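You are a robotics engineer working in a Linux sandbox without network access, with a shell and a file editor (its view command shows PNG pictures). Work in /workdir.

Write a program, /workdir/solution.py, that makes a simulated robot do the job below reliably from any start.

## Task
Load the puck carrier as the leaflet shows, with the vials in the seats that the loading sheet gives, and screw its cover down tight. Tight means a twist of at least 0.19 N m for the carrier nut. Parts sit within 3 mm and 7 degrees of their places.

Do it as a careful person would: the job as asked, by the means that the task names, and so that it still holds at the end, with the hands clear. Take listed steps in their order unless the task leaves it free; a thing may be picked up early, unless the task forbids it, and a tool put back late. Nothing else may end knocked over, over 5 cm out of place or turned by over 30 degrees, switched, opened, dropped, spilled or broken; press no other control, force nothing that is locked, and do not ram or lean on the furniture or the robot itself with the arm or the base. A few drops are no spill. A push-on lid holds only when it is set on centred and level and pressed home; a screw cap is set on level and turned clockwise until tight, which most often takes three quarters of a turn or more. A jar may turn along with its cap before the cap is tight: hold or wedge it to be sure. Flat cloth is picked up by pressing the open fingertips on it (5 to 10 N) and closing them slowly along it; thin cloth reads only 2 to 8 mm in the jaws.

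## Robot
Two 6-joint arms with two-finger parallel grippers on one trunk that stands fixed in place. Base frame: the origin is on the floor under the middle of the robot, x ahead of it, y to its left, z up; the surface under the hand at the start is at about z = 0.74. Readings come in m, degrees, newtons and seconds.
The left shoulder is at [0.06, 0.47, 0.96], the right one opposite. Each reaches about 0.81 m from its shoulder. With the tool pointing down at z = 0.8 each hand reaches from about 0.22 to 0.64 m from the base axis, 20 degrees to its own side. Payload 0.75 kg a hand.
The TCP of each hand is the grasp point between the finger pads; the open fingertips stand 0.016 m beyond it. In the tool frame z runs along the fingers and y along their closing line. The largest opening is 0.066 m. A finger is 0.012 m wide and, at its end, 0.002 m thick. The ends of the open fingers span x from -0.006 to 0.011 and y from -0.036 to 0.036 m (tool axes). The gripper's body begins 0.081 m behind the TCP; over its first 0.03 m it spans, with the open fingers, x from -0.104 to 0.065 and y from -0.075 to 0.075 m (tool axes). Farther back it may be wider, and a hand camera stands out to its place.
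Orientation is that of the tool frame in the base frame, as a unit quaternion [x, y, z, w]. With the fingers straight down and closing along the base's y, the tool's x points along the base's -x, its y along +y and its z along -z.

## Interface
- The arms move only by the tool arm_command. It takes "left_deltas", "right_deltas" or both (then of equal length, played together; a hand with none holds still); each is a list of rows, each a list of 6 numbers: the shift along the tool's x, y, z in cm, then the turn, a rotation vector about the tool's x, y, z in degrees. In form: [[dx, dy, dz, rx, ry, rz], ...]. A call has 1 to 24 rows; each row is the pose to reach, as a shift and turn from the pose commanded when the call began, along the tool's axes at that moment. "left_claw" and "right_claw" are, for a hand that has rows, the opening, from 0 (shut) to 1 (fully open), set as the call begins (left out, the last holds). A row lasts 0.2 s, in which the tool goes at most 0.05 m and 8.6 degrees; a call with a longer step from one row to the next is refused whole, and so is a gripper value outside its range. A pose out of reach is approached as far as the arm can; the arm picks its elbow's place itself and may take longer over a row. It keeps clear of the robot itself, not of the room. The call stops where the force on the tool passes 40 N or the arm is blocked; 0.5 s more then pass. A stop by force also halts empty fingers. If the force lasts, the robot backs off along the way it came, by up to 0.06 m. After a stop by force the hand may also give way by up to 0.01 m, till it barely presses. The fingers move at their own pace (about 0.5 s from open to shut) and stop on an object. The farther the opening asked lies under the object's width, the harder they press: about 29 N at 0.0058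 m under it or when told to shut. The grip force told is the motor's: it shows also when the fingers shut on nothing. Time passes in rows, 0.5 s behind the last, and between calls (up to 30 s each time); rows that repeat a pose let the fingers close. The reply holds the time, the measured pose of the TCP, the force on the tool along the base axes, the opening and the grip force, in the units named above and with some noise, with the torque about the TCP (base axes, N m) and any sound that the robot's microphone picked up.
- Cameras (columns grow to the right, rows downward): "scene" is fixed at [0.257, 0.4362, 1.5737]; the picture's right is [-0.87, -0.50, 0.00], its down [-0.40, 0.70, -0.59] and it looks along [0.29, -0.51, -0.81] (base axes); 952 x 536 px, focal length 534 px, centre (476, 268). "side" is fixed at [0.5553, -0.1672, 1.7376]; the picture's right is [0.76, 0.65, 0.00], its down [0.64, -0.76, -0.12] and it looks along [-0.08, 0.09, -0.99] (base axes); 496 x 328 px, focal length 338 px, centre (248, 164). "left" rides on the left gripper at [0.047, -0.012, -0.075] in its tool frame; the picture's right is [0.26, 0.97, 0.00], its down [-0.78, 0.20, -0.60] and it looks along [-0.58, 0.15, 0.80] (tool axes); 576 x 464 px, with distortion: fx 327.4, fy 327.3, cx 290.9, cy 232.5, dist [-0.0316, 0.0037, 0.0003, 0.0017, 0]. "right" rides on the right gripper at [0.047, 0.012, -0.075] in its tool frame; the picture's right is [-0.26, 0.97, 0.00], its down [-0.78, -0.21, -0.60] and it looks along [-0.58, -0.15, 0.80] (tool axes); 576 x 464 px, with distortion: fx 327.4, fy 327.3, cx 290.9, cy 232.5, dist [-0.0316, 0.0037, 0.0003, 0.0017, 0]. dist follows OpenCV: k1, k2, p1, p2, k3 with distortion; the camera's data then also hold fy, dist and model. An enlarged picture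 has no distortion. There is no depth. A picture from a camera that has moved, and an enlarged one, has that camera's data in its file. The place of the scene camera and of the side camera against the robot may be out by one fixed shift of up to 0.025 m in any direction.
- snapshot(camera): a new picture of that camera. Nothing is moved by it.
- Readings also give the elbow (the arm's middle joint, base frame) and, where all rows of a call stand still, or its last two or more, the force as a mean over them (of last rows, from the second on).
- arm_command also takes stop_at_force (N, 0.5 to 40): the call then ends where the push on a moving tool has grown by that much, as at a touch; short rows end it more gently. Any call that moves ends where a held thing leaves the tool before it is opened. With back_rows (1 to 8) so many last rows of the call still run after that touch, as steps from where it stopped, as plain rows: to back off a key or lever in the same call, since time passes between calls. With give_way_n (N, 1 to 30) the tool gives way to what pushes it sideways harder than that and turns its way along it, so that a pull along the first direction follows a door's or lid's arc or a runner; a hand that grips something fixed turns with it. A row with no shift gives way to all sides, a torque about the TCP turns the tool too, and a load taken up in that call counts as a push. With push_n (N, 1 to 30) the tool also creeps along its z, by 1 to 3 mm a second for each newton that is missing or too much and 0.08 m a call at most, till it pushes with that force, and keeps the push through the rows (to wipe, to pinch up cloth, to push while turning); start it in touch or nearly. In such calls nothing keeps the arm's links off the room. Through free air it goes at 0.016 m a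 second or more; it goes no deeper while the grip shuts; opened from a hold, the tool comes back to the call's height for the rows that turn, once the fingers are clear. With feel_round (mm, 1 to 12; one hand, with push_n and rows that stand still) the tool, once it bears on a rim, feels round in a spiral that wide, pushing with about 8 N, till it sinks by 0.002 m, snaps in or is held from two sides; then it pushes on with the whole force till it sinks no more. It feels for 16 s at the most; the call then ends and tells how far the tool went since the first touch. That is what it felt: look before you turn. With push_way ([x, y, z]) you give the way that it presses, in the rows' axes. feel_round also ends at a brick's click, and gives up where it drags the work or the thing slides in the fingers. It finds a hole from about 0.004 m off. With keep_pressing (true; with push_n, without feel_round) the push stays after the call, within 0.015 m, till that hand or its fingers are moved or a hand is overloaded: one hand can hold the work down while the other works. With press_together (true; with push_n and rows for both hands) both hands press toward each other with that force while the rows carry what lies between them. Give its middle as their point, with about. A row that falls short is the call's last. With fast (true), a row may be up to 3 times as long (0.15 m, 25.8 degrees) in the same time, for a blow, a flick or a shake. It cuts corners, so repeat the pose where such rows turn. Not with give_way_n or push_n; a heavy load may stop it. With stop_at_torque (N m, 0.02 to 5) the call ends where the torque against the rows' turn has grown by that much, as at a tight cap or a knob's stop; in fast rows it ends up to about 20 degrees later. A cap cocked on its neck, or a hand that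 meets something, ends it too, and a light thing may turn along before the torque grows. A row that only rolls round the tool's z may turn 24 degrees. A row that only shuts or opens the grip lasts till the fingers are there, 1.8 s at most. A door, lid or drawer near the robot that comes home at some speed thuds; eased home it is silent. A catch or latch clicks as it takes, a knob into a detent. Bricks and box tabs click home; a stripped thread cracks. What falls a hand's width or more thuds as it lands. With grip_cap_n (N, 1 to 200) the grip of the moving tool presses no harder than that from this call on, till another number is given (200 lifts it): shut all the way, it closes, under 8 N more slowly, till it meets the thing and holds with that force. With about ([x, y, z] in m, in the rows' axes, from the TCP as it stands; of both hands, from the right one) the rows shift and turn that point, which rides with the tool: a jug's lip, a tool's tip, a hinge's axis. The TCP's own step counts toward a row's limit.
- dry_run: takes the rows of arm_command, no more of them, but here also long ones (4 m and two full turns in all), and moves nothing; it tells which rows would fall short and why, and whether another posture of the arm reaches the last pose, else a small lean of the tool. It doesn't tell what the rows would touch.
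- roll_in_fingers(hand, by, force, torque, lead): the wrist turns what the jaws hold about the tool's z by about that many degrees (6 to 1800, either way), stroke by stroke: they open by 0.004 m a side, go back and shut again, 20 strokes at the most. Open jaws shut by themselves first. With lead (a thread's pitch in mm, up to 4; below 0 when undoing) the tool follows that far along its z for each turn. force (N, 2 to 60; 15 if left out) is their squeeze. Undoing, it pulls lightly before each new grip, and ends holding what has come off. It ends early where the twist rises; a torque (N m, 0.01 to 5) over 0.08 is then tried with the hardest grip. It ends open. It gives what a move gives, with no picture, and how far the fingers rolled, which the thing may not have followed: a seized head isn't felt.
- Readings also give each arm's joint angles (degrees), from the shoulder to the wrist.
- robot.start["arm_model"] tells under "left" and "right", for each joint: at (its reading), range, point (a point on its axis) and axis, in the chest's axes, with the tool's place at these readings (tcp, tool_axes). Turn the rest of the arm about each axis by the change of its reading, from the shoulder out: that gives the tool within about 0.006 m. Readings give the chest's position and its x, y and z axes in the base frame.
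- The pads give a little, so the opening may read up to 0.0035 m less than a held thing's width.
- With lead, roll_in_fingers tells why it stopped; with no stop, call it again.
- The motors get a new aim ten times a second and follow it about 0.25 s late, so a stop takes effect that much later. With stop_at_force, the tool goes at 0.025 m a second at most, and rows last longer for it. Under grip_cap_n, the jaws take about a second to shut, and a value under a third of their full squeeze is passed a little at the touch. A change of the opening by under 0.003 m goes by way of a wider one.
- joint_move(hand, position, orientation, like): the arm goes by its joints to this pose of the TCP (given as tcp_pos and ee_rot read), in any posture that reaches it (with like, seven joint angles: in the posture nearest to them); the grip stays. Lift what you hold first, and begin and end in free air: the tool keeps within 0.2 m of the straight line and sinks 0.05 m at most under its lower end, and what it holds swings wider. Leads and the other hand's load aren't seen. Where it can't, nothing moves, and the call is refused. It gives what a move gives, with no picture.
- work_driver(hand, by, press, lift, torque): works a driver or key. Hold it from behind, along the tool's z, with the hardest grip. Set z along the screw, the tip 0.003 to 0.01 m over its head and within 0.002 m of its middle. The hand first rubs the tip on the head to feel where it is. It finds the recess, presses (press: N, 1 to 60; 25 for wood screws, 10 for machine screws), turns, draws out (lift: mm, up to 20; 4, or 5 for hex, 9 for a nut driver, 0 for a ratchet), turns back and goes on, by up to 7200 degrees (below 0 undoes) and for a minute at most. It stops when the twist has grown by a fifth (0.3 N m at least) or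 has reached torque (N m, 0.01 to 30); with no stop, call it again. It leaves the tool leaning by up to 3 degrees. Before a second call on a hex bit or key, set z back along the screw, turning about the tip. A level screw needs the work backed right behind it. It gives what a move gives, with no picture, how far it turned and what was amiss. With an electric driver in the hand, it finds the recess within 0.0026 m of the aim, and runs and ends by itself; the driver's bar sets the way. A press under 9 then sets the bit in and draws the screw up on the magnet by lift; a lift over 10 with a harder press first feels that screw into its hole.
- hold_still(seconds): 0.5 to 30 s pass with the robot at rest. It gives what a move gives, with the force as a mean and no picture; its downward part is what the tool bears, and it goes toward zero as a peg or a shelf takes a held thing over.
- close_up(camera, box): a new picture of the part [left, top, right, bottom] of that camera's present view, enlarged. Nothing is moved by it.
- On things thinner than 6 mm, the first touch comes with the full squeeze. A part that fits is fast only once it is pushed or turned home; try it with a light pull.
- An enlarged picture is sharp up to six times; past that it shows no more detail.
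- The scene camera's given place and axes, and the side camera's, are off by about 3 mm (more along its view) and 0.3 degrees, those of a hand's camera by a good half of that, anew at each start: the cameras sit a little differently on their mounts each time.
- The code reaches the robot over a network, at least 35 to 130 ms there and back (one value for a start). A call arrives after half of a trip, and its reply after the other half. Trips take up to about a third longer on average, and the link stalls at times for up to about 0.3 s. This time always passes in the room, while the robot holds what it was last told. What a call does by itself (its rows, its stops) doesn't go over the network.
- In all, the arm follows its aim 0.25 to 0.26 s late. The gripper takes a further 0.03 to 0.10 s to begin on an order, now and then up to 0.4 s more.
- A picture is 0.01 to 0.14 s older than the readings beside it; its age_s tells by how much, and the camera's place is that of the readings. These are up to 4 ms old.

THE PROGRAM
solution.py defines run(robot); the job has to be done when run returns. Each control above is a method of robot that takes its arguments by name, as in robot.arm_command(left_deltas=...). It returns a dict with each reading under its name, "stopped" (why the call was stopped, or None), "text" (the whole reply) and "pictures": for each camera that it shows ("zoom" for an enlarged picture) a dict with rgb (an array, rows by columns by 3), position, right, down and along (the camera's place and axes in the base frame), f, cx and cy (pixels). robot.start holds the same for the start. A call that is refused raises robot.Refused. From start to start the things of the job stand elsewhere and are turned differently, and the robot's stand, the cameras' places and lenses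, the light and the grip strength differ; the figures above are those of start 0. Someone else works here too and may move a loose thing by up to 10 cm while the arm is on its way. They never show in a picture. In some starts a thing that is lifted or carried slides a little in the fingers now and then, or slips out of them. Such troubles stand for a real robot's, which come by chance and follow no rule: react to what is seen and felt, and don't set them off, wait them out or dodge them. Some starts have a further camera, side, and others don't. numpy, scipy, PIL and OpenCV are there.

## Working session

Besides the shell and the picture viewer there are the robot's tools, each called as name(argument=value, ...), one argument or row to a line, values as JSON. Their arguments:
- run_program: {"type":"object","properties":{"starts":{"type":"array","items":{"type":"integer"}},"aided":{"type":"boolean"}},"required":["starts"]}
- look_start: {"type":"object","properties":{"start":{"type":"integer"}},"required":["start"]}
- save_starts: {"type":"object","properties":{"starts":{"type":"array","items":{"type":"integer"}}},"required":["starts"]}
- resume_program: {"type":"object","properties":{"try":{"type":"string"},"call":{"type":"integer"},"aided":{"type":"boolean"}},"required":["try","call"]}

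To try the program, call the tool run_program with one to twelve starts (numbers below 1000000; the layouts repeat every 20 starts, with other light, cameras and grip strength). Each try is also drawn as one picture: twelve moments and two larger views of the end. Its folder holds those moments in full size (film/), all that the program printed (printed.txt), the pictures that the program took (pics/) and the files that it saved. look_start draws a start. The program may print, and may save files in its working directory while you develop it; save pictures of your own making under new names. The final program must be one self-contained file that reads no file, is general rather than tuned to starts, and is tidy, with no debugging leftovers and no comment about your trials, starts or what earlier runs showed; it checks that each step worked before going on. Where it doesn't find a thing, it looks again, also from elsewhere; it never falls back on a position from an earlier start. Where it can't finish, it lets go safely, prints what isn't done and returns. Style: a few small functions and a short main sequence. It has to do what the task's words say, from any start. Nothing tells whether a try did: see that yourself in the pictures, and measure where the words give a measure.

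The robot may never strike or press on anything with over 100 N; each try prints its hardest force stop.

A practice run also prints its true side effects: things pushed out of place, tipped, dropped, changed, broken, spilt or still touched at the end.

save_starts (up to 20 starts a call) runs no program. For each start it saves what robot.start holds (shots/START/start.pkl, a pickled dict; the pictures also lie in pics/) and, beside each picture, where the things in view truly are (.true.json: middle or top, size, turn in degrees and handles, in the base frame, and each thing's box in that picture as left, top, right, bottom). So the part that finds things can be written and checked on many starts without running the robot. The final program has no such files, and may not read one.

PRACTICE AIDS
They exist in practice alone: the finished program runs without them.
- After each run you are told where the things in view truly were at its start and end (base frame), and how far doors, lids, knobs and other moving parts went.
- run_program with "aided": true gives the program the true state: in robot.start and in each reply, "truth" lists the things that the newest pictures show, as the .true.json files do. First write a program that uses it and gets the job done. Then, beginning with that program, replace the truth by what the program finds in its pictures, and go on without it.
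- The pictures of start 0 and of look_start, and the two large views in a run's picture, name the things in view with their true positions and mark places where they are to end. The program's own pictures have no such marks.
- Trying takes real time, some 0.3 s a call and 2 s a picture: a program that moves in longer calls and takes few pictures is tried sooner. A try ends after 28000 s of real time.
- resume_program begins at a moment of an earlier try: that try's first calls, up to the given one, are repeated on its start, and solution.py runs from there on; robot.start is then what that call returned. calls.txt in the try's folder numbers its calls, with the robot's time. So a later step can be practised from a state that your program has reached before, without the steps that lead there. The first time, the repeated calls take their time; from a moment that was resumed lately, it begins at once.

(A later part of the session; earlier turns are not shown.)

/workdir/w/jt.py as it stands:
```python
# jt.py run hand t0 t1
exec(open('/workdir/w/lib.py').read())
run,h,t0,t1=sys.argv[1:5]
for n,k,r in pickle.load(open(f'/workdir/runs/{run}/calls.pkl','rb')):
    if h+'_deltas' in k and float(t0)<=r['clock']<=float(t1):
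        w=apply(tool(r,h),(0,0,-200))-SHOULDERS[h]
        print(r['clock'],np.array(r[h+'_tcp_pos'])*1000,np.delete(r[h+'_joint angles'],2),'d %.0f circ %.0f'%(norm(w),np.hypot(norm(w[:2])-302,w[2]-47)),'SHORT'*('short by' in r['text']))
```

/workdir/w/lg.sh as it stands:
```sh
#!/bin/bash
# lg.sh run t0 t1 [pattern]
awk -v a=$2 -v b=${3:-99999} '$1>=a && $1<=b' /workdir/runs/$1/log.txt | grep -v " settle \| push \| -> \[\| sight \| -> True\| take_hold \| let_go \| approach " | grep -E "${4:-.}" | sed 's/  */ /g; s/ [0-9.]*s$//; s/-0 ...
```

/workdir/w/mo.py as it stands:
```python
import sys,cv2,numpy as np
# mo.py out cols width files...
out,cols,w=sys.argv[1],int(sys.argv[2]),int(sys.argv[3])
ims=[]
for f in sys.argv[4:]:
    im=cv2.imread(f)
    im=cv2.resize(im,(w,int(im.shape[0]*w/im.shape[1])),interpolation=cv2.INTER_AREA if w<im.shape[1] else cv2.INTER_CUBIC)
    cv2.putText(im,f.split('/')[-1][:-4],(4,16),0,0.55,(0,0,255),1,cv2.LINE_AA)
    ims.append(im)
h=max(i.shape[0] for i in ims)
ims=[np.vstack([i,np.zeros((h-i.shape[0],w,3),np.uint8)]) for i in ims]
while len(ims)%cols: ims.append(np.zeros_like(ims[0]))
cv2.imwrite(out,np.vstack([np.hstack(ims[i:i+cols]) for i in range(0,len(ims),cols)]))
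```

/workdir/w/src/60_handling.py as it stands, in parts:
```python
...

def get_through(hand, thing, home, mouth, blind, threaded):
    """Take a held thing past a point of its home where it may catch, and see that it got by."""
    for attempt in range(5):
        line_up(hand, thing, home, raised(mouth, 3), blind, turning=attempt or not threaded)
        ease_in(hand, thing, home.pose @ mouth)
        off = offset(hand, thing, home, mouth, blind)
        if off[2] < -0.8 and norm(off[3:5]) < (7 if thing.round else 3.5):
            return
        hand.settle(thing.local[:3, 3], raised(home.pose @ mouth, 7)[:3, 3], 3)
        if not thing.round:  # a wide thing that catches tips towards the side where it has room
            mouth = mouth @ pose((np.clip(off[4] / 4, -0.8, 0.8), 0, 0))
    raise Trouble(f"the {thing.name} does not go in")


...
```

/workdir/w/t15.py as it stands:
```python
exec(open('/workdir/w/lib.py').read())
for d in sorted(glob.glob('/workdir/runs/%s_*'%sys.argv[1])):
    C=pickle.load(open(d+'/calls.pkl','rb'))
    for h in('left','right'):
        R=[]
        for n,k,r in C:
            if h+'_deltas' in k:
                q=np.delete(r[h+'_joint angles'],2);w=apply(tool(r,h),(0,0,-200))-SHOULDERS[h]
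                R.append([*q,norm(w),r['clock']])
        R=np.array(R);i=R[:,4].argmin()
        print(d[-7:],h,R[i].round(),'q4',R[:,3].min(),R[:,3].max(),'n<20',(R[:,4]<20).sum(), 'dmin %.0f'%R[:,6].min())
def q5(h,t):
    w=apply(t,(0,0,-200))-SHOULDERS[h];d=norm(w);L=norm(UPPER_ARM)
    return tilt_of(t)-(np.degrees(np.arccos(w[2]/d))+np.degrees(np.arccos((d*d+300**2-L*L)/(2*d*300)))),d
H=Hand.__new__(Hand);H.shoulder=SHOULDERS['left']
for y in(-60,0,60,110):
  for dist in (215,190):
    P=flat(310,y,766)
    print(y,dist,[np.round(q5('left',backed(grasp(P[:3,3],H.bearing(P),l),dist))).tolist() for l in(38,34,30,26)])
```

run_program(
  starts=[16,26,28,7,12,19],
  aided=true,
)

```text
start 16: the program ran to its end; ended at 564 s after 402 calls; force stops 0; side effects: none; picture: runs/020_start16/film.png
truly, at the start (base frame, m): puck carrier middle [0.544, -0.043, 0.779], turned -84.0 degrees; orange vial puck middle [0.463, 0.16, 0.763], turned 77.0 degrees; teal vial puck middle [0.478, 0.279, 0.763], turned -91.0 degrees; red sample vial middle [0.59, -0.289, 0.763], turned 83.0 degrees; yellow sample vial middle [0.549, -0.207, 0.763], turned 83.0 degrees; blue sample vial middle [0.531, -0.358, 0.763], turned 83.0 degrees; green sample vial middle [0.599, -0.213, 0.763], turned 83.0 degrees; black sample vial middle [0.54, -0.283, 0.763], turned 83.0 degrees; green sample vial middle [0.535, -0.321, 0.763], turned 83.0 degrees; blue sample vial middle [0.581, -0.364, 0.763], turned 83.0 degrees; red sample vial middle [0.545, -0.245, 0.763], turned 83.0 degrees; yellow sample vial middle [0.585, -0.327, 0.763], turned 83.0 degrees; carrier cover middle [0.598, 0.203, 0.763], turned -97.0 degrees; carrier nut middle [0.525, 0.212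, 0.76], turned 83.0 degrees; puck board middle [0.53, 0.212, 0.75], turned -97.0 degrees; vial board middle [0.505, -0.279, 0.746], turned -97.0 degrees
truly, at the end (base frame, m): puck carrier middle [0.333, -0.002, 0.779], turned -65.0 degrees; orange vial puck middle [0.314, 0.038, 0.763], turned 114.0 degrees; teal vial puck middle [0.351, -0.043, 0.763], turned -63.0 degrees; red sample vial middle [0.59, -0.289, 0.763], turned 83.0 degrees; yellow sample vial middle [0.549, -0.207, 0.763], turned 83.0 degrees; blue sample vial middle [0.531, -0.358, 0.763], turned 83.0 degrees; green sample vial middle [0.599, -0.213, 0.763], turned 83.0 degrees; black sample vial middle [0.54, -0.283, 0.763], turned 83.0 degrees; green sample vial middle [0.535, -0.321, 0.763], turned 83.0 degrees; blue sample vial middle [0.581, -0.364, 0.763], turned 83.0 degrees; red sample vial middle [0.545, -0.245, 0.763], turned 83.0 degrees; yellow sample vial middle [0.585, -0.327, 0.763], turned 83.0 degrees; carrier cover middle [0.598, 0.203, 0.763], turned -97.0 degrees; carrier nut middle [0.525, 0.212, 0.76], turned 83.0 degrees; vial board middle [0.505, -0.279, 0.746], turned -97.0 degrees; puck board middle [0.53, 0.212, 0.75], turned -97.0 degrees
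Trouble: the hand does not get to the carrier.
Trouble: the orange puck does not sit in its place.
Trouble: the left arm was stopped: stopped in row 11 (left hand): the held thing left the tool; the commanded pose is now the measured one.
The carrier is loaded and its nut is tight.

start 26: the program ran to its end; ended at 249 s after 185 calls; force stops 0; side effects: none; picture: runs/020_start26/film.png
truly, at the start (base frame, m): puck carrier middle [0.543, -0.048, 0.779], turned -90.0 degrees; orange vial puck middle [0.481, 0.162, 0.763], turned 91.0 degrees; teal vial puck middle [0.466, 0.281, 0.763], turned -77.0 degrees; red sample vial middle [0.592, -0.284, 0.763], turned 87.0 degrees; yellow sample vial middle [0.546, -0.206, 0.763], turned 87.0 degrees; blue sample vial middle [0.539, -0.358, 0.763], turned 87.0 degrees; green sample vial middle [0.596, -0.208, 0.763], turned 87.0 degrees; black sample vial middle [0.542, -0.282, 0.763], turned 87.0 degrees; green sample vial middle [0.541, -0.32, 0.763], turned 87.0 degrees; blue sample vial middle [0.589, -0.36, 0.763], turned 87.0 degrees; red sample vial middle [0.544, -0.244, 0.763], turned 87.0 degrees; yellow sample vial middle [0.591, -0.322, 0.763], turned 87.0 degrees; carrier cover middle [0.601, 0.237, 0.763], turned -83.0 degrees; carrier nut middle [0.528, 0.228, 0.76], turned 97.0 degrees; vial board middle [0.507, -0.28, 0.746], turned -93.0 degrees; purple sample vial middle [0.594, -0.246, 0.763], turned 87.0 degrees
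truly, at the end (base frame, m): puck carrier middle [0.318, 0.027, 0.779], turned -80.0 degrees; orange vial puck middle [0.31, 0.071, 0.763], turned 101.0 degrees; teal vial puck middle [0.326, -0.018, 0.763], turned -80.0 degrees; red sample vial middle [0.592, -0.284, 0.763], turned 87.0 degrees; yellow sample vial middle [0.546, -0.206, 0.763], turned 87.0 degrees; blue sample vial middle [0.539, -0.358, 0.763], turned 87.0 degrees; green sample vial middle [0.596, -0.208, 0.763], turned 87.0 degrees; black sample vial middle [0.542, -0.282, 0.763], turned 87.0 degrees; green sample vial middle [0.541, -0.32, 0.763], turned 87.0 degrees; blue sample vial middle [0.589, -0.36, 0.763], turned 87.0 degrees; red sample vial middle [0.544, -0.244, 0.763], turned 87.0 degrees; yellow sample vial middle [0.591, -0.322, 0.763], turned 87.0 degrees; carrier cover middle [0.601, 0.237, 0.763], turned -83.0 degrees; carrier nut middle [0.528, 0.228, 0.76], turned 97.0 degrees; vial board middle [0.507, -0.28, 0.746], turned -93.0 degrees; puck board middle [0.533, 0.229, 0.75], turned -83.0 degrees
The carrier is loaded and its nut is tight.

start 28: the program ran to its end; ended at 238 s after 178 calls; force stops 0; side effects: none; picture: runs/020_start28/film.png
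truly, at the start (base frame, m): puck carrier middle [0.527, -0.047, 0.779], turned -97.0 degrees; orange vial puck middle [0.461, 0.172, 0.763], turned 75.0 degrees; teal vial puck middle [0.479, 0.291, 0.763], turned -93.0 degrees; red sample vial middle [0.628, -0.272, 0.763], turned 88.0 degrees; yellow sample vial middle [0.58, -0.195, 0.763], turned 88.0 degrees; blue sample vial middle [0.576, -0.347, 0.763], turned 88.0 degrees; green sample vial middle [0.63, -0.196, 0.763], turned 88.0 degrees; black sample vial middle [0.578, -0.271, 0.763], turned 88.0 degrees; green sample vial middle [0.577, -0.309, 0.763], turned 88.0 degrees; blue sample vial middle [0.626, -0.348, 0.763], turned 88.0 degrees; red sample vial middle [0.579, -0.233, 0.763], turned 88.0 degrees; yellow sample vial middle [0.627, -0.31, 0.763], turned 88.0 degrees; carrier cover middle [0.596, 0.212, 0.763], turned -99.0 degrees; carrier nut middle [0.524, 0.223, 0.76], turned 81.0 degrees; puck board middle [0.529, 0.222, 0.75], turned -99.0 degrees; vial board middle [0.543, -0.27, 0.746], turned -92.0 degrees
truly, at the end (base frame, m): puck carrier middle [0.323, 0.029, 0.779], turned -99.0 degrees; orange vial puck middle [0.33, 0.073, 0.763], turned 80.0 degrees; teal vial puck middle [0.316, -0.016, 0.763], turned -99.0 degrees; red sample vial middle [0.628, -0.272, 0.763], turned 88.0 degrees; yellow sample vial middle [0.58, -0.195, 0.763], turned 88.0 degrees; blue sample vial middle [0.576, -0.347, 0.763], turned 88.0 degrees; green sample vial middle [0.63, -0.196, 0.763], turned 88.0 degrees; black sample vial middle [0.578, -0.271, 0.763], turned 88.0 degrees; green sample vial middle [0.577, -0.309, 0.763], turned 88.0 degrees; blue sample vial middle [0.626, -0.348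, 0.763], turned 88.0 degrees; red sample vial middle [0.579, -0.233, 0.763], turned 88.0 degrees; yellow sample vial middle [0.627, -0.31, 0.763], turned 88.0 degrees; carrier cover middle [0.596, 0.212, 0.763], turned -99.0 degrees; carrier nut middle [0.524, 0.223, 0.76], turned 81.0 degrees; puck board middle [0.529, 0.222, 0.75], turned -99.0 degrees; vial board middle [0.543, -0.27, 0.746], turned -92.0 degrees
The carrier is loaded and its nut is tight.

start 7: the program ran to its end; ended at 299 s after 241 calls; force stops 0; side effects: none; picture: runs/020_start7/film.png
truly, at the start (base frame, m): puck carrier middle [0.54, -0.052, 0.779], turned -81.0 degrees; orange vial puck middle [0.467, 0.149, 0.763], turned 85.0 degrees; teal vial puck middle [0.464, 0.27, 0.763], turned -83.0 degrees; red sample vial middle [0.592, -0.294, 0.763], turned 88.0 degrees; yellow sample vial middle [0.545, -0.216, 0.763], turned 88.0 degrees; blue sample vial middle [0.54, -0.368, 0.763], turned 88.0 degrees; green sample vial middle [0.595, -0.218, 0.763], turned 88.0 degrees; black sample vial middle [0.542, -0.292, 0.763], turned 88.0 degrees; green sample vial middle [0.541, -0.33, 0.763], turned 88.0 degrees; blue sample vial middle [0.59, -0.37, 0.763], turned 88.0 degrees; red sample vial middle [0.544, -0.254, 0.763], turned 88.0 degrees; yellow sample vial middle [0.591, -0.332, 0.763], turned 88.0 degrees; carrier cover middle [0.594, 0.213, 0.763], turned -89.0 degrees; carrier nut middle [0.521, 0.211, 0.76], turned 91.0 degrees; puck board middle [0.526, 0.211, 0.75], turned -89.0 degrees; vial board middle [0.508, -0.291, 0.746], turned -92.0 degrees
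truly, at the end (base frame, m): puck carrier middle [0.306, 0.026, 0.779], turned -62.0 degrees; orange vial puck middle [0.285, 0.065, 0.763], turned 116.0 degrees; teal vial puck middle [0.328, -0.015, 0.763], turned -61.0 degrees; red sample vial middle [0.592, -0.294, 0.763], turned 88.0 degrees; yellow sample vial middle [0.545, -0.216, 0.763], turned 88.0 degrees; blue sample vial middle [0.54, -0.368, 0.763], turned 88.0 degrees; green sample vial middle [0.595, -0.218, 0.763], turned 88.0 degrees; black sample vial middle [0.542, -0.292, 0.763], turned 88.0 degrees; green sample vial middle [0.541, -0.33, 0.763], turned 88.0 degrees; blue sample vial middle [0.59, -0.37, 0.763], turned 88.0 degrees; red sample vial middle [0.544, -0.254, 0.763], turned 88.0 degrees; yellow sample vial middle [0.591, -0.332, 0.763], turned 88.0 degrees; carrier cover middle [0.594, 0.213, 0.763], turned -89.0 degrees; carrier nut middle [0.521, 0.211, 0.76], turned 91.0 degrees; vial board middle [0.508, -0.291, 0.746], turned -92.0 degrees; puck board middle [0.526, 0.211, 0.75], turned -89.0 degrees
The carrier is loaded and its nut is tight.

start 12: the program ran to its end; ended at 228 s after 172 calls; force stops 0; side effects: none; picture: runs/020_start12/film.png
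truly, at the start (base frame, m): puck carrier middle [0.536, -0.019, 0.779], turned -102.0 degrees; orange vial puck middle [0.475, 0.149, 0.763], turned 90.0 degrees; teal vial puck middle [0.463, 0.269, 0.763], turned -78.0 degrees; red sample vial middle [0.625, -0.293, 0.763], turned 85.0 degrees; yellow sample vial middle [0.582, -0.213, 0.763], turned 85.0 degrees; blue sample vial middle [0.569, -0.365, 0.763], turned 85.0 degrees; green sample vial middle [0.631, -0.218, 0.763], turned 85.0 degrees; black sample vial middle [0.575, -0.289, 0.763], turned 85.0 degrees; green sample vial middle [0.572, -0.327, 0.763], turned 85.0 degrees; blue sample vial middle [0.618, -0.369, 0.763], turned 85.0 degrees; red sample vial middle [0.578, -0.251, 0.763], turned 85.0 degrees; yellow sample vial middle [0.622, -0.331, 0.763], turned 85.0 degrees; carrier cover middle [0.597, 0.222, 0.763], turned -84.0 degrees; carrier nut middle [0.524, 0.214, 0.76], turned 96.0 degrees; vial board middle [0.54, -0.286, 0.746], turned -95.0 degrees; purple sample vial middle [0.628, -0.256, 0.763], turned 85.0 degrees
truly, at the end (base frame, m): puck carrier middle [0.312, 0.015, 0.779], turned -65.0 degrees; orange vial puck middle [0.293, 0.055, 0.763], turned 115.0 degrees; teal vial puck middle [0.332, -0.026, 0.763], turned -65.0 degrees; red sample vial middle [0.625, -0.293, 0.763], turned 85.0 degrees; yellow sample vial middle [0.582, -0.213, 0.763], turned 85.0 degrees; blue sample vial middle [0.569, -0.365, 0.763], turned 85.0 degrees; green sample vial middle [0.631, -0.218, 0.763], turned 85.0 degrees; black sample vial middle [0.575, -0.289, 0.763], turned 85.0 degrees; green sample vial middle [0.572, -0.327, 0.763], turned 85.0 degrees; blue sample vial middle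 [0.618, -0.369, 0.763], turned 85.0 degrees; red sample vial middle [0.578, -0.251, 0.763], turned 85.0 degrees; yellow sample vial middle [0.622, -0.331, 0.763], turned 85.0 degrees; carrier cover middle [0.597, 0.222, 0.763], turned -84.0 degrees; carrier nut middle [0.524, 0.214, 0.76], turned 96.0 degrees; puck board middle [0.529, 0.215, 0.75], turned -84.0 degrees; vial board middle [0.54, -0.286, 0.746], turned -95.0 degrees
The carrier is loaded and its nut is tight.

start 19: the program ran to its end; ended at 258 s after 191 calls; force stops 0; side effects: none; picture: runs/020_start19/film.png
truly, at the start (base frame, m): puck carrier middle [0.528, -0.015, 0.779], turned -88.0 degrees; orange vial puck middle [0.486, 0.158, 0.763], turned 93.0 degrees; teal vial puck middle [0.468, 0.277, 0.763], turned -75.0 degrees; red sample vial middle [0.595, -0.281, 0.763], turned 79.0 degrees; yellow sample vial middle [0.56, -0.197, 0.763], turned 79.0 degrees; blue sample vial middle [0.531, -0.346, 0.763], turned 79.0 degrees; green sample vial middle [0.609, -0.207, 0.763], turned 79.0 degrees; black sample vial middle [0.546, -0.272, 0.763], turned 79.0 degrees; green sample vial middle [0.539, -0.309, 0.763], turned 79.0 degrees; blue sample vial middle [0.581, -0.356, 0.763], turned 79.0 degrees; red sample vial middle [0.553, -0.234, 0.763], turned 79.0 degrees; yellow sample vial middle [0.588, -0.319, 0.763], turned 79.0 degrees; carrier cover middle [0.603, 0.237, 0.763], turned -81.0 degrees; carrier nut middle [0.531, 0.226, 0.76], turned 99.0 degrees; vial board middle [0.512, -0.265, 0.746], turned -101.0 degrees; purple sample vial middle [0.602, -0.244, 0.763], turned 79.0 degrees
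truly, at the end (base frame, m): puck carrier middle [0.314, -0.004, 0.779], turned -87.0 degrees; orange vial puck middle [0.312, 0.04, 0.763], turned 93.0 degrees; teal vial puck middle [0.316, -0.049, 0.763], turned -85.0 degrees; red sample vial middle [0.595, -0.281, 0.763], turned 79.0 degrees; yellow sample vial middle [0.56, -0.197, 0.763], turned 79.0 degrees; blue sample vial middle [0.531, -0.346, 0.763], turned 79.0 degrees; green sample vial middle [0.609, -0.207, 0.763], turned 79.0 degrees; black sample vial middle [0.546, -0.272, 0.763], turned 79.0 degrees; green sample vial middle [0.539, -0.309, 0.763], turned 79.0 degrees; blue sample vial middle [0.581, -0.356, 0.763], turned 79.0 degrees; red sample vial middle [0.553, -0.234, 0.763], turned 79.0 degrees; yellow sample vial middle [0.588, -0.319, 0.763], turned 79.0 degrees; carrier cover middle [0.603, 0.237, 0.763], turned -81.0 degrees; carrier nut middle [0.531, 0.226, 0.76], turned 99.0 degrees; vial board middle [0.512, -0.265, 0.746], turned -101.0 degrees; puck board middle [0.536, 0.227, 0.75], turned -81.0 degrees
The carrier is loaded and its nut is tight.
```

```bash
cd /workdir && cat > w/gt.py <<'E'
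# gt.py runglob regex : offsets within each get_through
import glob,re,sys
for d in sorted(glob.glob('/workdir/runs/%s*'%sys.argv[1])):
    L=open(d+'/log.txt').read().split('\n')
    ind=lambda l:len(l[7:])-len(l[7:].lstrip())
    for i,l in enumerate(L):
        if 'get_through' in l and re.search(sys.argv[2],l):
            out=[];oi=None
            for m in L[i+1:]:
                if ind(m)<=ind(l): break
                if ' offset ' in m: oi=ind(m)
                if oi and ind(m)==oi+1 and '-> [' in m: out.append(m.split('-> ')[1].replace('-0.0','0').replace('.0',''));oi=None
                if 'ease_in' in m: out.append('E')
                if ' move ' in m: out.append('m')
                if '!!' in m: out.append('!!')
            if out.count('E')>=int(sys.argv[3] if len(sys.argv)>3 else 0): print(d.split('start')[1],l.split()[0],l.split()[3],*out)
E
python3 w/gt.py 020 ' 16.0 '; W=150 w/lg.sh 020_start16 0 130 "move|locate.*carrier|!!|TEXT|pull" | tail -42
```

```text
12 144.5 orange [1.2 -0.1 32.8 0 -1.1 0.1] [-1.3 -0.2 0.8 -0.2 -0.4 0.1] E [0.5 -0.3 -4.8 -0.2 -0.5 0.2]
12 198.9 teal [-2 0.1 31.3 -0.9 -0.5 -1] [0.8 -1 0.2 -0.8 0.4 -0.6] E [0.5 -1.1 -4.8 -0.9 0.4 -0.5]
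16 296.2 orange [2.2 -2.2 33.9 0.2 2.5 1.9] [0.6 -2.4 -0.2 0.3 0.4 3.3] E [-0.1 -2.3 -3.2 -0.1 3.1 2.6]
16 451.9 orange [0.7 -1.1 31.5 -1.1 -2 0.5] [0.5 -1.2 0.1 -1.1 -2.3 0.9] E [2 0.4 0.6 -0.8 -1.8 -0.9] [2.4 0.8 2.5 -0.1 -1.7 -1.3] m [0.7 0.1 0.2 0.4 -0.4 -0.1] E [2.7 -1.5 -5.7 0.2 -0.1 0]
16 534.1 teal [-1.4 -0.1 32.1 0.1 -1.1 0.4] [-0.1 -0.3 0.1 -0.2 -0.4 0.6] E [0.5 -0.1 -1.9 -0.1 -1.9 0.9]
19 171.6 orange [-0.7 0.2 31.2 -0.4 -0.1 0] [0.1 -0.4 -0.5 -0.6 -0.2 0.2] E [1.2 -0.8 -5.1 -0.7 -0.4 0.4]
19 225.8 teal [-0.5 0.4 33.5 -0.1 0.3 1.2] [-0.1 0.7 -1 0.2 0.5 1.3] E [-0.7 0.5 -3.8 0.2 1.1 1.8]
26 144.6 orange [0.1 0 33.8 -0.5 1 0.1] [-0.3 0.2 -0.5 -0.6 0.8 0.4] E [-1.6 -0.1 -2.4 -0.5 6.9 0.1] [-0.5 0.6 3.3 0.2 5.9 -0.2] m [-0.5 0 0.3 -0.4 -1.4 -0.6] m [-0.1 0.1 0.2 -0.3 0.7 0.8] E [-0.2 0.7 -5.2 -0.4 0.8 0.9]
26 213.8 teal [1.1 -0.3 34.1 0.4 -0.5 -0.2] [-0.4 1.2 -1.1 0.3 0.4 -0.9] E [-0.5 0.3 -4.5 0.5 -0.1 -0.7]
28 135.0 orange [-1.7 -1.1 36 -0.2 -0.6 -0.9] [-0.3 -0.7 -0.5 -0.6 -0.1 -0.8] E [0.5 0.7 -2.6 -0.4 -0.3 -0.4]
28 196.6 teal [1.6 -0.3 34.2 -0.5 0.9 -0.2] m [-1.6 0.9 -1 -0.2 0.9 0.1] E [2.9 -0.9 -3.2 -0.2 0.5 0.3]
7 158.4 orange [-0.4 -2 33.2 -0.9 1.2 0.9] [-3.1 -0.3 0.2 -1.2 0.9 -0.1] [-0.6 -0.4 0.9 -1.1 0.8 -1] E [-2.1 -0.2 -1.6 -1.5 4.9 -1.6] [-0.6 0.7 -2 -1.6 5.6 -2.3] m [-3.7 -0.7 1 1.2 -1.5 -3.3] m [-1.1 -1.1 0.2 -0.1 0.7 0.3] E [-3.1 -0.1 -2.3 -0.5 7.4 0] [-1.9 -0.3 4.2 -0.6 7.2 -0.4] m [-0.5 -0.1 0.2 -0.5 -2.2 0.6] m [-0.1 0.2 -0.4 -0.2 0.7 0.2] E [0.4 -1.8 -6.3 -0.3 2.2 0.3]
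7 272.4 teal [-0.1 0.3 35.5 0.3 -1.5 0.3] [0.1 -0.5 -0.8 0.3 -1.1 0.2] E [0.5 -0.7 -2 -0.1 -2.1 0.4]
 0 move left [344.8 73.1 965.1 179.7 178.7] [279.2 259.3 935 136.1 165] [279.2 259.3 935 136.1 165]
 2.6 move left [278.6 257.9 935.5 136.4 164.6]
 3.3 move right [304.6 -179.4 1070.4 -179.8 178.9] [279.2 -259.3 935 -136.1 165] [279.2 -259.3 935 -136.1 165]
 6.1 move right [279.5 -256.5 935.7 -136.1 165.2]
 6.8 locate c9 P3 carrier (400, 180) r=0.53 [532.6 -46.2 726.6 -84.2 0.1] d [32.6 -46.2 -13.4 0 0.1 -84.2]
 6.8 move right [279.2 -256.5 935.8 -135.9 165.2] [443.2 -295.8 927.9 -155.5 175] [443.2 -295.8 927.9 -155.5 175]
 35.8 move right [439.1 -297.6 927.8 -155.1 173.4] [454.2 -305.9 940.5 -157.4 180] [454.2 -305.9 940.5 -157.4 180]
 38.9 move right [444.1 -310.1 975.8 -157.4 180]
 40.8 pull_carrier right carrier [375 -32.5]
 40.8 move right [445.8 -309.5 972.6 -157.5 179.7] [480.5 -93 907.2 -138.1 172] [480.5 -93 907.2 -138.1 172]
 44.9 locate c18 P12 carrier (40, 12) r=0.52 [548.2 -45.2 743.6 -85.8 1.6] d [0.5 15.6 3.6 1.6 0.2 -1.6]
 44.9 move right [483.2 -97.3 918.6 -138.4 172.5] [542.3 -47.3 885 -103.8 158] [543.3 -46.5 849.4 -103.8 158]
 49.3 locate c19 P13 carrier (20, 6) r=0.49 [551.3 -43.7 743.8 -85.8 0.5] d [-2 8.1 2.2 -0.5 0 0.1]
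 49.3 move right [552 -44.7 851.5 -104.1 154]
 51.2 locate c20 P14 carrier (20, 6) r=0.04 [549.7 -34.1 750.2 -85.8 3] d [-9.7 -1.8 6.4 -2.7 1.3 0]
 51.2 move right [548.9 -49.4 885 -104.5 155.5] [499.3 -89.5 911 -139.1 172] [499.3 -89.5 911 -139.1 172]
 54.7 locate c21 P15 carrier (40, 12) r=0.03 [602.4 -53.1 751.6 -94.3 3.2] d [13.1 49.3 7.8 2.9 1.4 -8.6]
 54.7 locate c22 P16 carrier (120, 180) r=0.48 [642.9 -32.5 743.3 -86.5 1.8] d [-4.5 91.2 -0.5 1.8 -0.3 -0.7]
 54.7 move right [501.1 -92.4 912.3 -139.6 172.3] [634.2 -36.2 885 -127.8 126] [634.2 -36.2 844.1 -127.8 126]
 79.3 locate c23 P17 carrier (20, 6) r=0.47 [638.9 -25.8 741.8 -85 1.8] d [-6.1 1.9 2.9 -1.3 1.3 1.5]
 79.3 move right [637.9 -31.8 847.1 -137.8 126]
 81.4 locate c24 P18 carrier (20, 6) r=0.48 [641 -28.9 741.4 -85.6 0.1] d [0.6 -0.7 -0.7 0 -0.1 -0.6]
 81.4 move right [637.2 -32.2 846.5 -137.8 126]
 83.3 locate c25 P19 carrier (20, 6) r=0.53 [643.7 -29.3 740.6 -85.1 0.6] d [0.8 2.6 -0.7 0.4 0.5 0.5]
 85.4 move right [639.3 -33.8 840.7 -138 126]
 96.9 TEXT arm_command None ['right hand out of reach, approached as far as the arm can: row 16 (row 16: joint 4, 6 at its end (1 is at the shoulder);
 103.5 locate c26 P20 carrier (25, 60) r=0.44 [599.6 -35.2 740.1 -103.7 1] d [1.3 3.2 0.1 -1 -0.3 -21.8]
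 103.5 move right [606.7 -49 885 -134.2 125.8] [279.2 -259.3 935 -136.1 165] [279.2 -259.3 935 -136.1 165]
 110.9 pull_carrier left carrier [375 -32.5]
 110.9 move left [278.4 258.1 935.4 136.4 164.6] [523.3 38 885 137 157] [523.3 38 884 137 157]
 114.6 locate c27 P21 carrier (40, 12) r=0.50 [597.6 -33 736.6 -105.9 3] d [-0.9 -4.1 -3.5 0.7 3 -2.3]
 114.6 move left [518.3 37.8 885 137.5 157] [590.7 -35 885 126.3 122] [590.7 -35 858.8 126.3 122]
 118.8 locate c28 P22 carrier (20, 6) r=0.07 [587.1 -57.8 745.3 -112.7 0.2] d [19.4 -1.8 7.1 0 0.2 -6.8]
 118.8 move left [588.6 -32.7 885 126.6 120.2] [516.9 34.1 885 136.3 157] [516.9 34.1 882.1 136.3 157]
 121.7 locate c29 P23 carrier (40, 12) r=0.49 [594.3 -38.9 738.2 -105.8 0.4] d [-0.7 0 0 -0.4 0.1 0.2]
 121.7 move left [512.1 42.1 885 136.8 159.6] [591.6 -34.7 885 126.4 122] [591.6 -34.7 859.5 126.4 122]
 126 locate c30 P24 carrier (20, 6) r=0.00 [595 -39.3 738.9 -105.8 0] d [0 0 0 0 0 0]
 126 move left [583.9 -34.7 885 126 119.6] [517.6 34.3 885 136.4 157] [517.6 34.3 882.8 136.4 157]
 128.8 locate c31 P25 carrier (40, 12) r=0.50 [595.3 -39.3 739.4 -105.9 0] d [-0.1 0.3 0.4 0 0 -0.1]
 128.8 move left [516.1 43.2 885 136.9 159.1] [591.8 -34.8 885 126.4 122] [591.8 -34.8 859.9 126.4 122]
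```

```bash
cd /workdir && W=150 w/lg.sh 020_start16 85 104 | head -20;  W=150 w/lg.sh 020_start16 130 255 "move|locate.*carrier|!!|TEXT|pull|steer \[-?[0-9]{2,3}" | head -50; cd runs/020_start16/ov && python3 /workdir/w/mo.py /workdir/w/a.png 3 520 019.jpg 021.jpg 024.jpg
```

```text
 85.4 claw call#34 30 -> 29.7 0.1
 85.4 move right [639.3 -33.8 840.7 -138 126]
 88.5 steer [-0.2 -1.5 -52.1] left [2.3 1.9 3] F [-2.4 -1.3 1.9] w 29.7 pl 30 72 41
 89.5 steer [2.3 1.9 -6] left [-2.8 -2.9 -6.2] F [-3.7 -1.6 1.3] w 29.7 pl 29 72 41
 90.4 steer [-2.8 -2.9 -6.2] left [-1.2 -0.3 -1.5] F [2.8 0.9 -2.1] w 29.7 pl 28 73 43
 91.4 steer [-1.2 -0.3 -8.5] left [-1.3 0.9 0.3] F [0.2 0.4 0.6] w 29.7 pl 30 70 43
 92.1 steer [-1.3 0.9 0] left [0 0.1 0.3] F [-2 -0.4 -0.1] w 29.7 pl 30 70 43
 93.1 claw call#41 0 -> 13.6 28.7
 96.9 TEXT arm_command None ['right hand out of reach, approached as far as the arm can: row 16 (row 16: joint 4, 6 at its end (1 is at the shoulder);
 96.9 steer [-150 -1.3 0] left [-72.8 21.4 -4.7] F [10.7 2.5 -0.2] w 13.7 pl 30 70 43
 99.6 claw call#44 29.7 -> 28.7 0.1
 102.5 steer [0 0 70] left [-13.6 15.6 9.5] F [2 1.4 -2.5] w 29.9 pl 30 70 43
 103.5 claw call#46 66 -> 65.9 0.1
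 103.5 locate c26 P20 carrier (25, 60) r=0.44 [599.6 -35.2 740.1 -103.7 1] d [1.3 3.2 0.1 -1 -0.3 -21.8]
 103.5 move right [606.7 -49 885 -134.2 125.8] [279.2 -259.3 935 -136.1 165] [279.2 -259.3 935 -136.1 165]
 133 locate c32 P26 carrier (20, 6) r=0.00 [595.2 -39.4 739.3 -105.9 0] d [0 0 0 0 0 0]
 133 !! Trouble('the hand does not get to the carrier')
 138.2 move left [583.5 -32.7 885 126.7 121.2] [279.2 259.3 935 136.1 165] [279.2 259.3 935 136.1 165]
 142.5 pull_carrier right carrier [375 -32.5]
 142.5 move right [280 -261 942.3 -136.5 162.4] [528.6 -92.9 898.3 -141.2 166] [528.6 -92.9 898.3 -141.2 166]
 146.1 locate c33 P27 carrier (40, 12) r=0.50 [594.9 -37.6 742.8 -103.7 0.2] d [-1.6 -0.8 3.4 -0.1 -0.2 2.2]
 146.1 move right [525.4 -90.8 897.1 -140.5 166.4] [593.9 -39 885 -126 146] [593.9 -39 850.2 -126 146]
 149.9 locate c34 P28 carrier (20, 6) r=0.55 [596.7 -37.7 742 -103.8 0.3] d [0.2 1.5 -1.1 0.1 0.3 -0.1]
 151.4 move right [594.9 -40.1 844.1 -126.2 146]
 165.9 steer [-150 3.8 0] left [-24.9 17.7 -0.7] F [11.5 3.5 -5.4] w 13.5 pl 31 70 43
 171.9 locate c35 P29 carrier (25, 60) r=0.50 [470.8 -50.7 742.6 -106 0.1] d [-2.9 2 2.6 0 -0.1 -1.8]
 171.9 move right [467.6 -54.3 885 -127 147.6] [279.2 -259.3 935 -136.1 165] [279.2 -259.3 935 -136.1 165]
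 178.4 pull_carrier left carrier [375 -32.5]
 178.4 move left [283.1 259 943 136.1 163.7] [422.6 10.5 905.9 128.3 169] [422.6 10.5 905.9 128.3 169]
 181.8 locate c36 P30 carrier (40, 12) r=0.49 [472.2 -48.5 740.9 -106.6 0.5] d [-2.5 0.8 -1.7 0.5 0 -0.6]
 181.8 move left [422.1 14.6 905.2 128.9 169.8] [470.7 -46.3 885 93.4 150] [470.7 -46.3 847.7 93.4 150]
 186.3 locate c37 P31 carrier (20, 6) r=0.46 [467.2 -49.8 736.3 -107.7 0.4] d [2.8 -3 -4 -0.4 0 -1.2]
 188.3 move left [467.7 -47.6 838.4 93.1 146]
 198.7 steer [-122.4 23 0] left [-32.2 -12.1 -2.4] F [10.8 -4.4 -4.1] w 13.7 pl 24 72 40
 204.7 locate c38 P32 carrier (25, 60) r=0.45 [373.3 -19.2 737.1 -72.3 0.6] d [6.6 1.7 -2.9 0 -0.6 34.7]
 204.7 move left [373.1 -13.8 885 93.4 147.4] [279.2 259.3 935 136.1 165] [279.2 259.3 935 136.1 165]
 211.2 pull_carrier right carrier [325 5]
 211.2 move right [281.7 -255.6 941.8 -135.9 163] [338 -69.1 907.7 -124.7 175] [338 -69.1 907.7 -124.7 175]
 213.8 locate c39 P33 carrier (40, 12) r=0.54 [376 -16 743.6 -69 0.6] d [-1.2 3.2 6.5 -0.1 0.5 3.4]
 213.8 move right [337.1 -74.5 908.1 -125.2 175.3] [377.5 -15.8 885 -115 170] [377.5 -15.8 851.4 -115 170]
 216.1 locate c40 P34 carrier (20, 6) r=0.52 [377.6 -17.5 742.6 -69 0.1] d [0.4 0.7 -0.7 0.1 -0.1 0]
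 216.1 move right [378.1 -15.8 850.7 -115 170]
 218 locate c41 P35 carrier (20, 6) r=0.56 [378.1 -17.6 744.4 -69.2 0.2] d [0.5 0.5 1.8 -0.2 -0.2 -0.2]
 219.6 move right [379 -15.6 847.5 -115.1 170]
 229.8 steer [-81 33.7 0] left [-41 20 -0.6] F [11.5 -1.8 -0.7] w 13.7 pl 32 70 43
 236 locate c42 P36 carrier (25, 60) r=0.53 [337.8 -3.5 744.4 -67.6 0.1] d [-0.8 0.1 4.4 -0.1 0 2.1]
 236 move left [279.2 255.3 940.7 135.8 164] [406.7 183.3 896.9 140.4 175] [406.7 183.3 896.9 140.4 175]
 241.7 move left [405.4 186.4 897.9 140.6 175.2] [465.2 159.8 885 75.2 172] [465.2 159.8 803.4 75.2 172]
 245.7 move left [463.6 160.7 803.2 75.1 172]
 247.7 move left [463.4 160.4 799.3 74.9 172]
```

View /workdir/w/a.png

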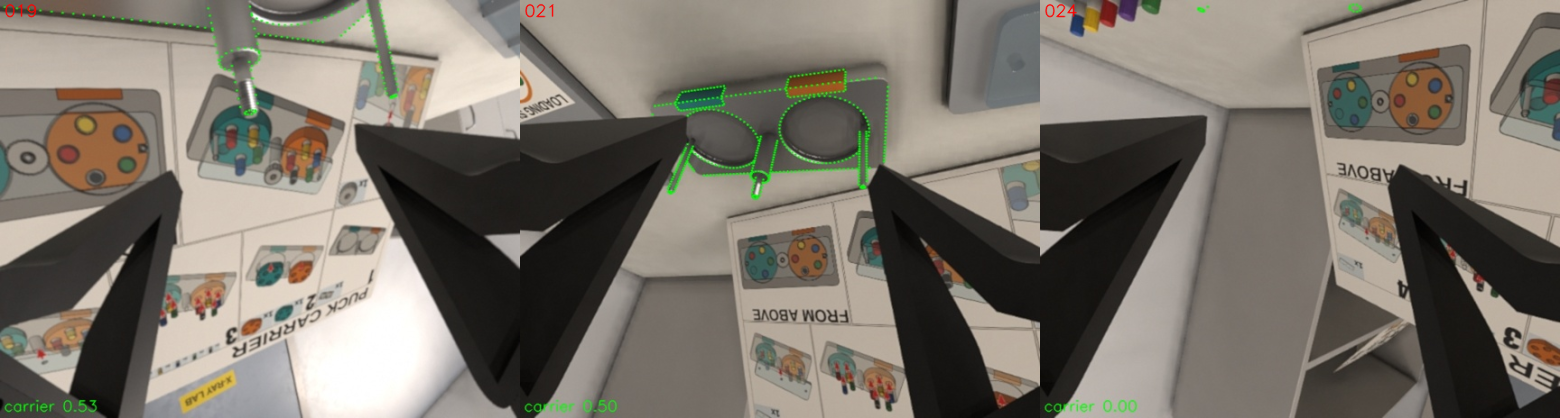

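```bash
cd /workdir && python3 w/jt.py 020_start16 right 78 112; python3 w/t15.py 020 | cut -c1-130
```

```text
79.3 [630.1 -30.4 858.2] [ 33.4  56.1  54.4  45.6  22.1 -54.7] d 563 circ 263 
81.4 [632.8 -29.4 829.3] [ 35.7  58.8  53.6  24.6  16.6 -25.8] d 565 circ 269 
83.3 [640.3 -32.8 844.9] [ 35.4  57.7  53.7  22.   15.4 -23.8] d 565 circ 267 
85.4 [641.2 -34.2 845.4] [ 35.3  57.6  53.7  21.6  15.4 -23.6] d 564 circ 266 
86.1 [639.4 -32.3 843.7] [ 35.3  57.6  54.4  26.6  14.7 -28.1] d 563 circ 266 
88.5 [637.  -35.8 788.6] [ 35.1  63.   55.1  45.2   9.8 -47.1] d 562 circ 277 
89.5 [642.  -30.9 788.8] [ 35.4  64.6  51.7  35.8  10.4 -37.3] d 568 circ 283 
90.4 [640.5 -33.5 784.1] [ 35.1  64.6  52.3  39.1  10.7 -40.8] d 567 circ 283 
91.4 [640.5 -34.8 775.2] [ 35.1  65.5  53.3  51.4   8.1 -53. ] d 565 circ 285 
92.1 [639.3 -33.8 775.1] [ 35.3  65.5  52.4  38.2   9.7 -39.5] d 567 circ 286 
93.1 [638.1 -32.2 775.4] [ 35.4  65.5  52.2  38.1  10.  -39.6] d 567 circ 286 
96.9 [560.7 -55.1 779.8] [  39.3   51.1   83.4  173.9   10.4 -172.9] d 489 circ 216 SHORT
98.6 [591.8 -36.7 777.5] [ 37.3  57.1  69.6  96.9   6.5 -99.3] d 529 circ 250 
99.6 [593.6 -32.7 782.3] [ 37.4  57.2  68.7  95.3   6.6 -98.4] d 531 circ 251 
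102.5 [606.9 -48.  842.9] [ 35.8  50.1  69.6  47.7   8.8 -51.2] d 529 circ 232 
103.5 [606.7 -49.  841.9] [ 35.8  50.1  69.6  44.9   9.  -48.5] d 529 circ 232 
110.9 [ 282.2 -260.   943.2] [ 42.8 -15.5 131.4   1.3  47.    0.5] d 302 circ 139 
start12 left [ 56.  38.  92.  21.  35. -57. 460.  94.] q4 -2.8 22.0 n<20 0 dmin 305
start12 right [ 60.  -7. 139.  -3.  25.   4. 265. 225.] q4 -3.6 12.6 n<20 0 dmin 265
start16 left [ 41.  56.  55.  33.  14. -39. 563. 119.] q4 -4.8 33.6 n<20 6 dmin 302
start16 right [ 37.  57.  70.  97.   6. -99. 529.  99.] q4 -0.2 173.9 n<20 18 dmin 253
start19 left [ 26.  36.  94.   5.  44. -56. 456. 201.] q4 -5.6 5.0 n<20 0 dmin 299
start19 right [ 58. -14. 149.   3.  22.  -3. 220. 254.] q4 -6.9 22.9 n<20 0 dmin 220
start26 left [ 58.  33.  99.   4.  37. -34. 435. 154.] q4 -1.7 11.3 n<20 0 dmin 298
start26 right [ 63.   6. 126.   2.  27.  -2. 326. 126.] q4 -0.4 29.4 n<20 0 dmin 271
start28 left [ 54.  36.  94.   7.  44. -53. 455. 148.] q4 -0.2 9.6 n<20 0 dmin 298
start28 right [ 60.  -8. 141.   6.  22.  -7. 256. 178.] q4 -0.1 30.5 n<20 0 dmin 256
_start7 left [ 55.  37.  95.  24.  32. -56. 450. 103.] q4 -6.4 24.5 n<20 0 dmin 304
_start7 right [ 61.  -5. 138.  -3.  25.   5. 271. 295.] q4 -5.2 23.2 n<20 0 dmin 271
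-60 215 [[9.0, 286.0], [19.0, 314.0], [28.0, 342.0], [36.0, 372.0]]
-60 190 [[7.0, 303.0], [16.0, 328.0], [25.0, 354.0], [34.0, 381.0]]
0 215 [[8.0, 237.0], [18.0, 265.0], [26.0, 294.0], [34.0, 324.0]]
0 190 [[5.0, 252.0], [14.0, 277.0], [23.0, 304.0], [31.0, 332.0]]
60 215 [[10.0, 190.0], [19.0, 220.0], [27.0, 249.0], [35.0, 279.0]]
60 190 [[4.0, 203.0], [14.0, 230.0], [22.0, 257.0], [30.0, 285.0]]
110 215 [[14.0, 156.0], [22.0, 186.0], [30.0, 216.0], [36.0, 246.0]]
110 190 [[6.0, 166.0], [15.0, 193.0], [23.0, 221.0], [31.0, 249.0]]
```

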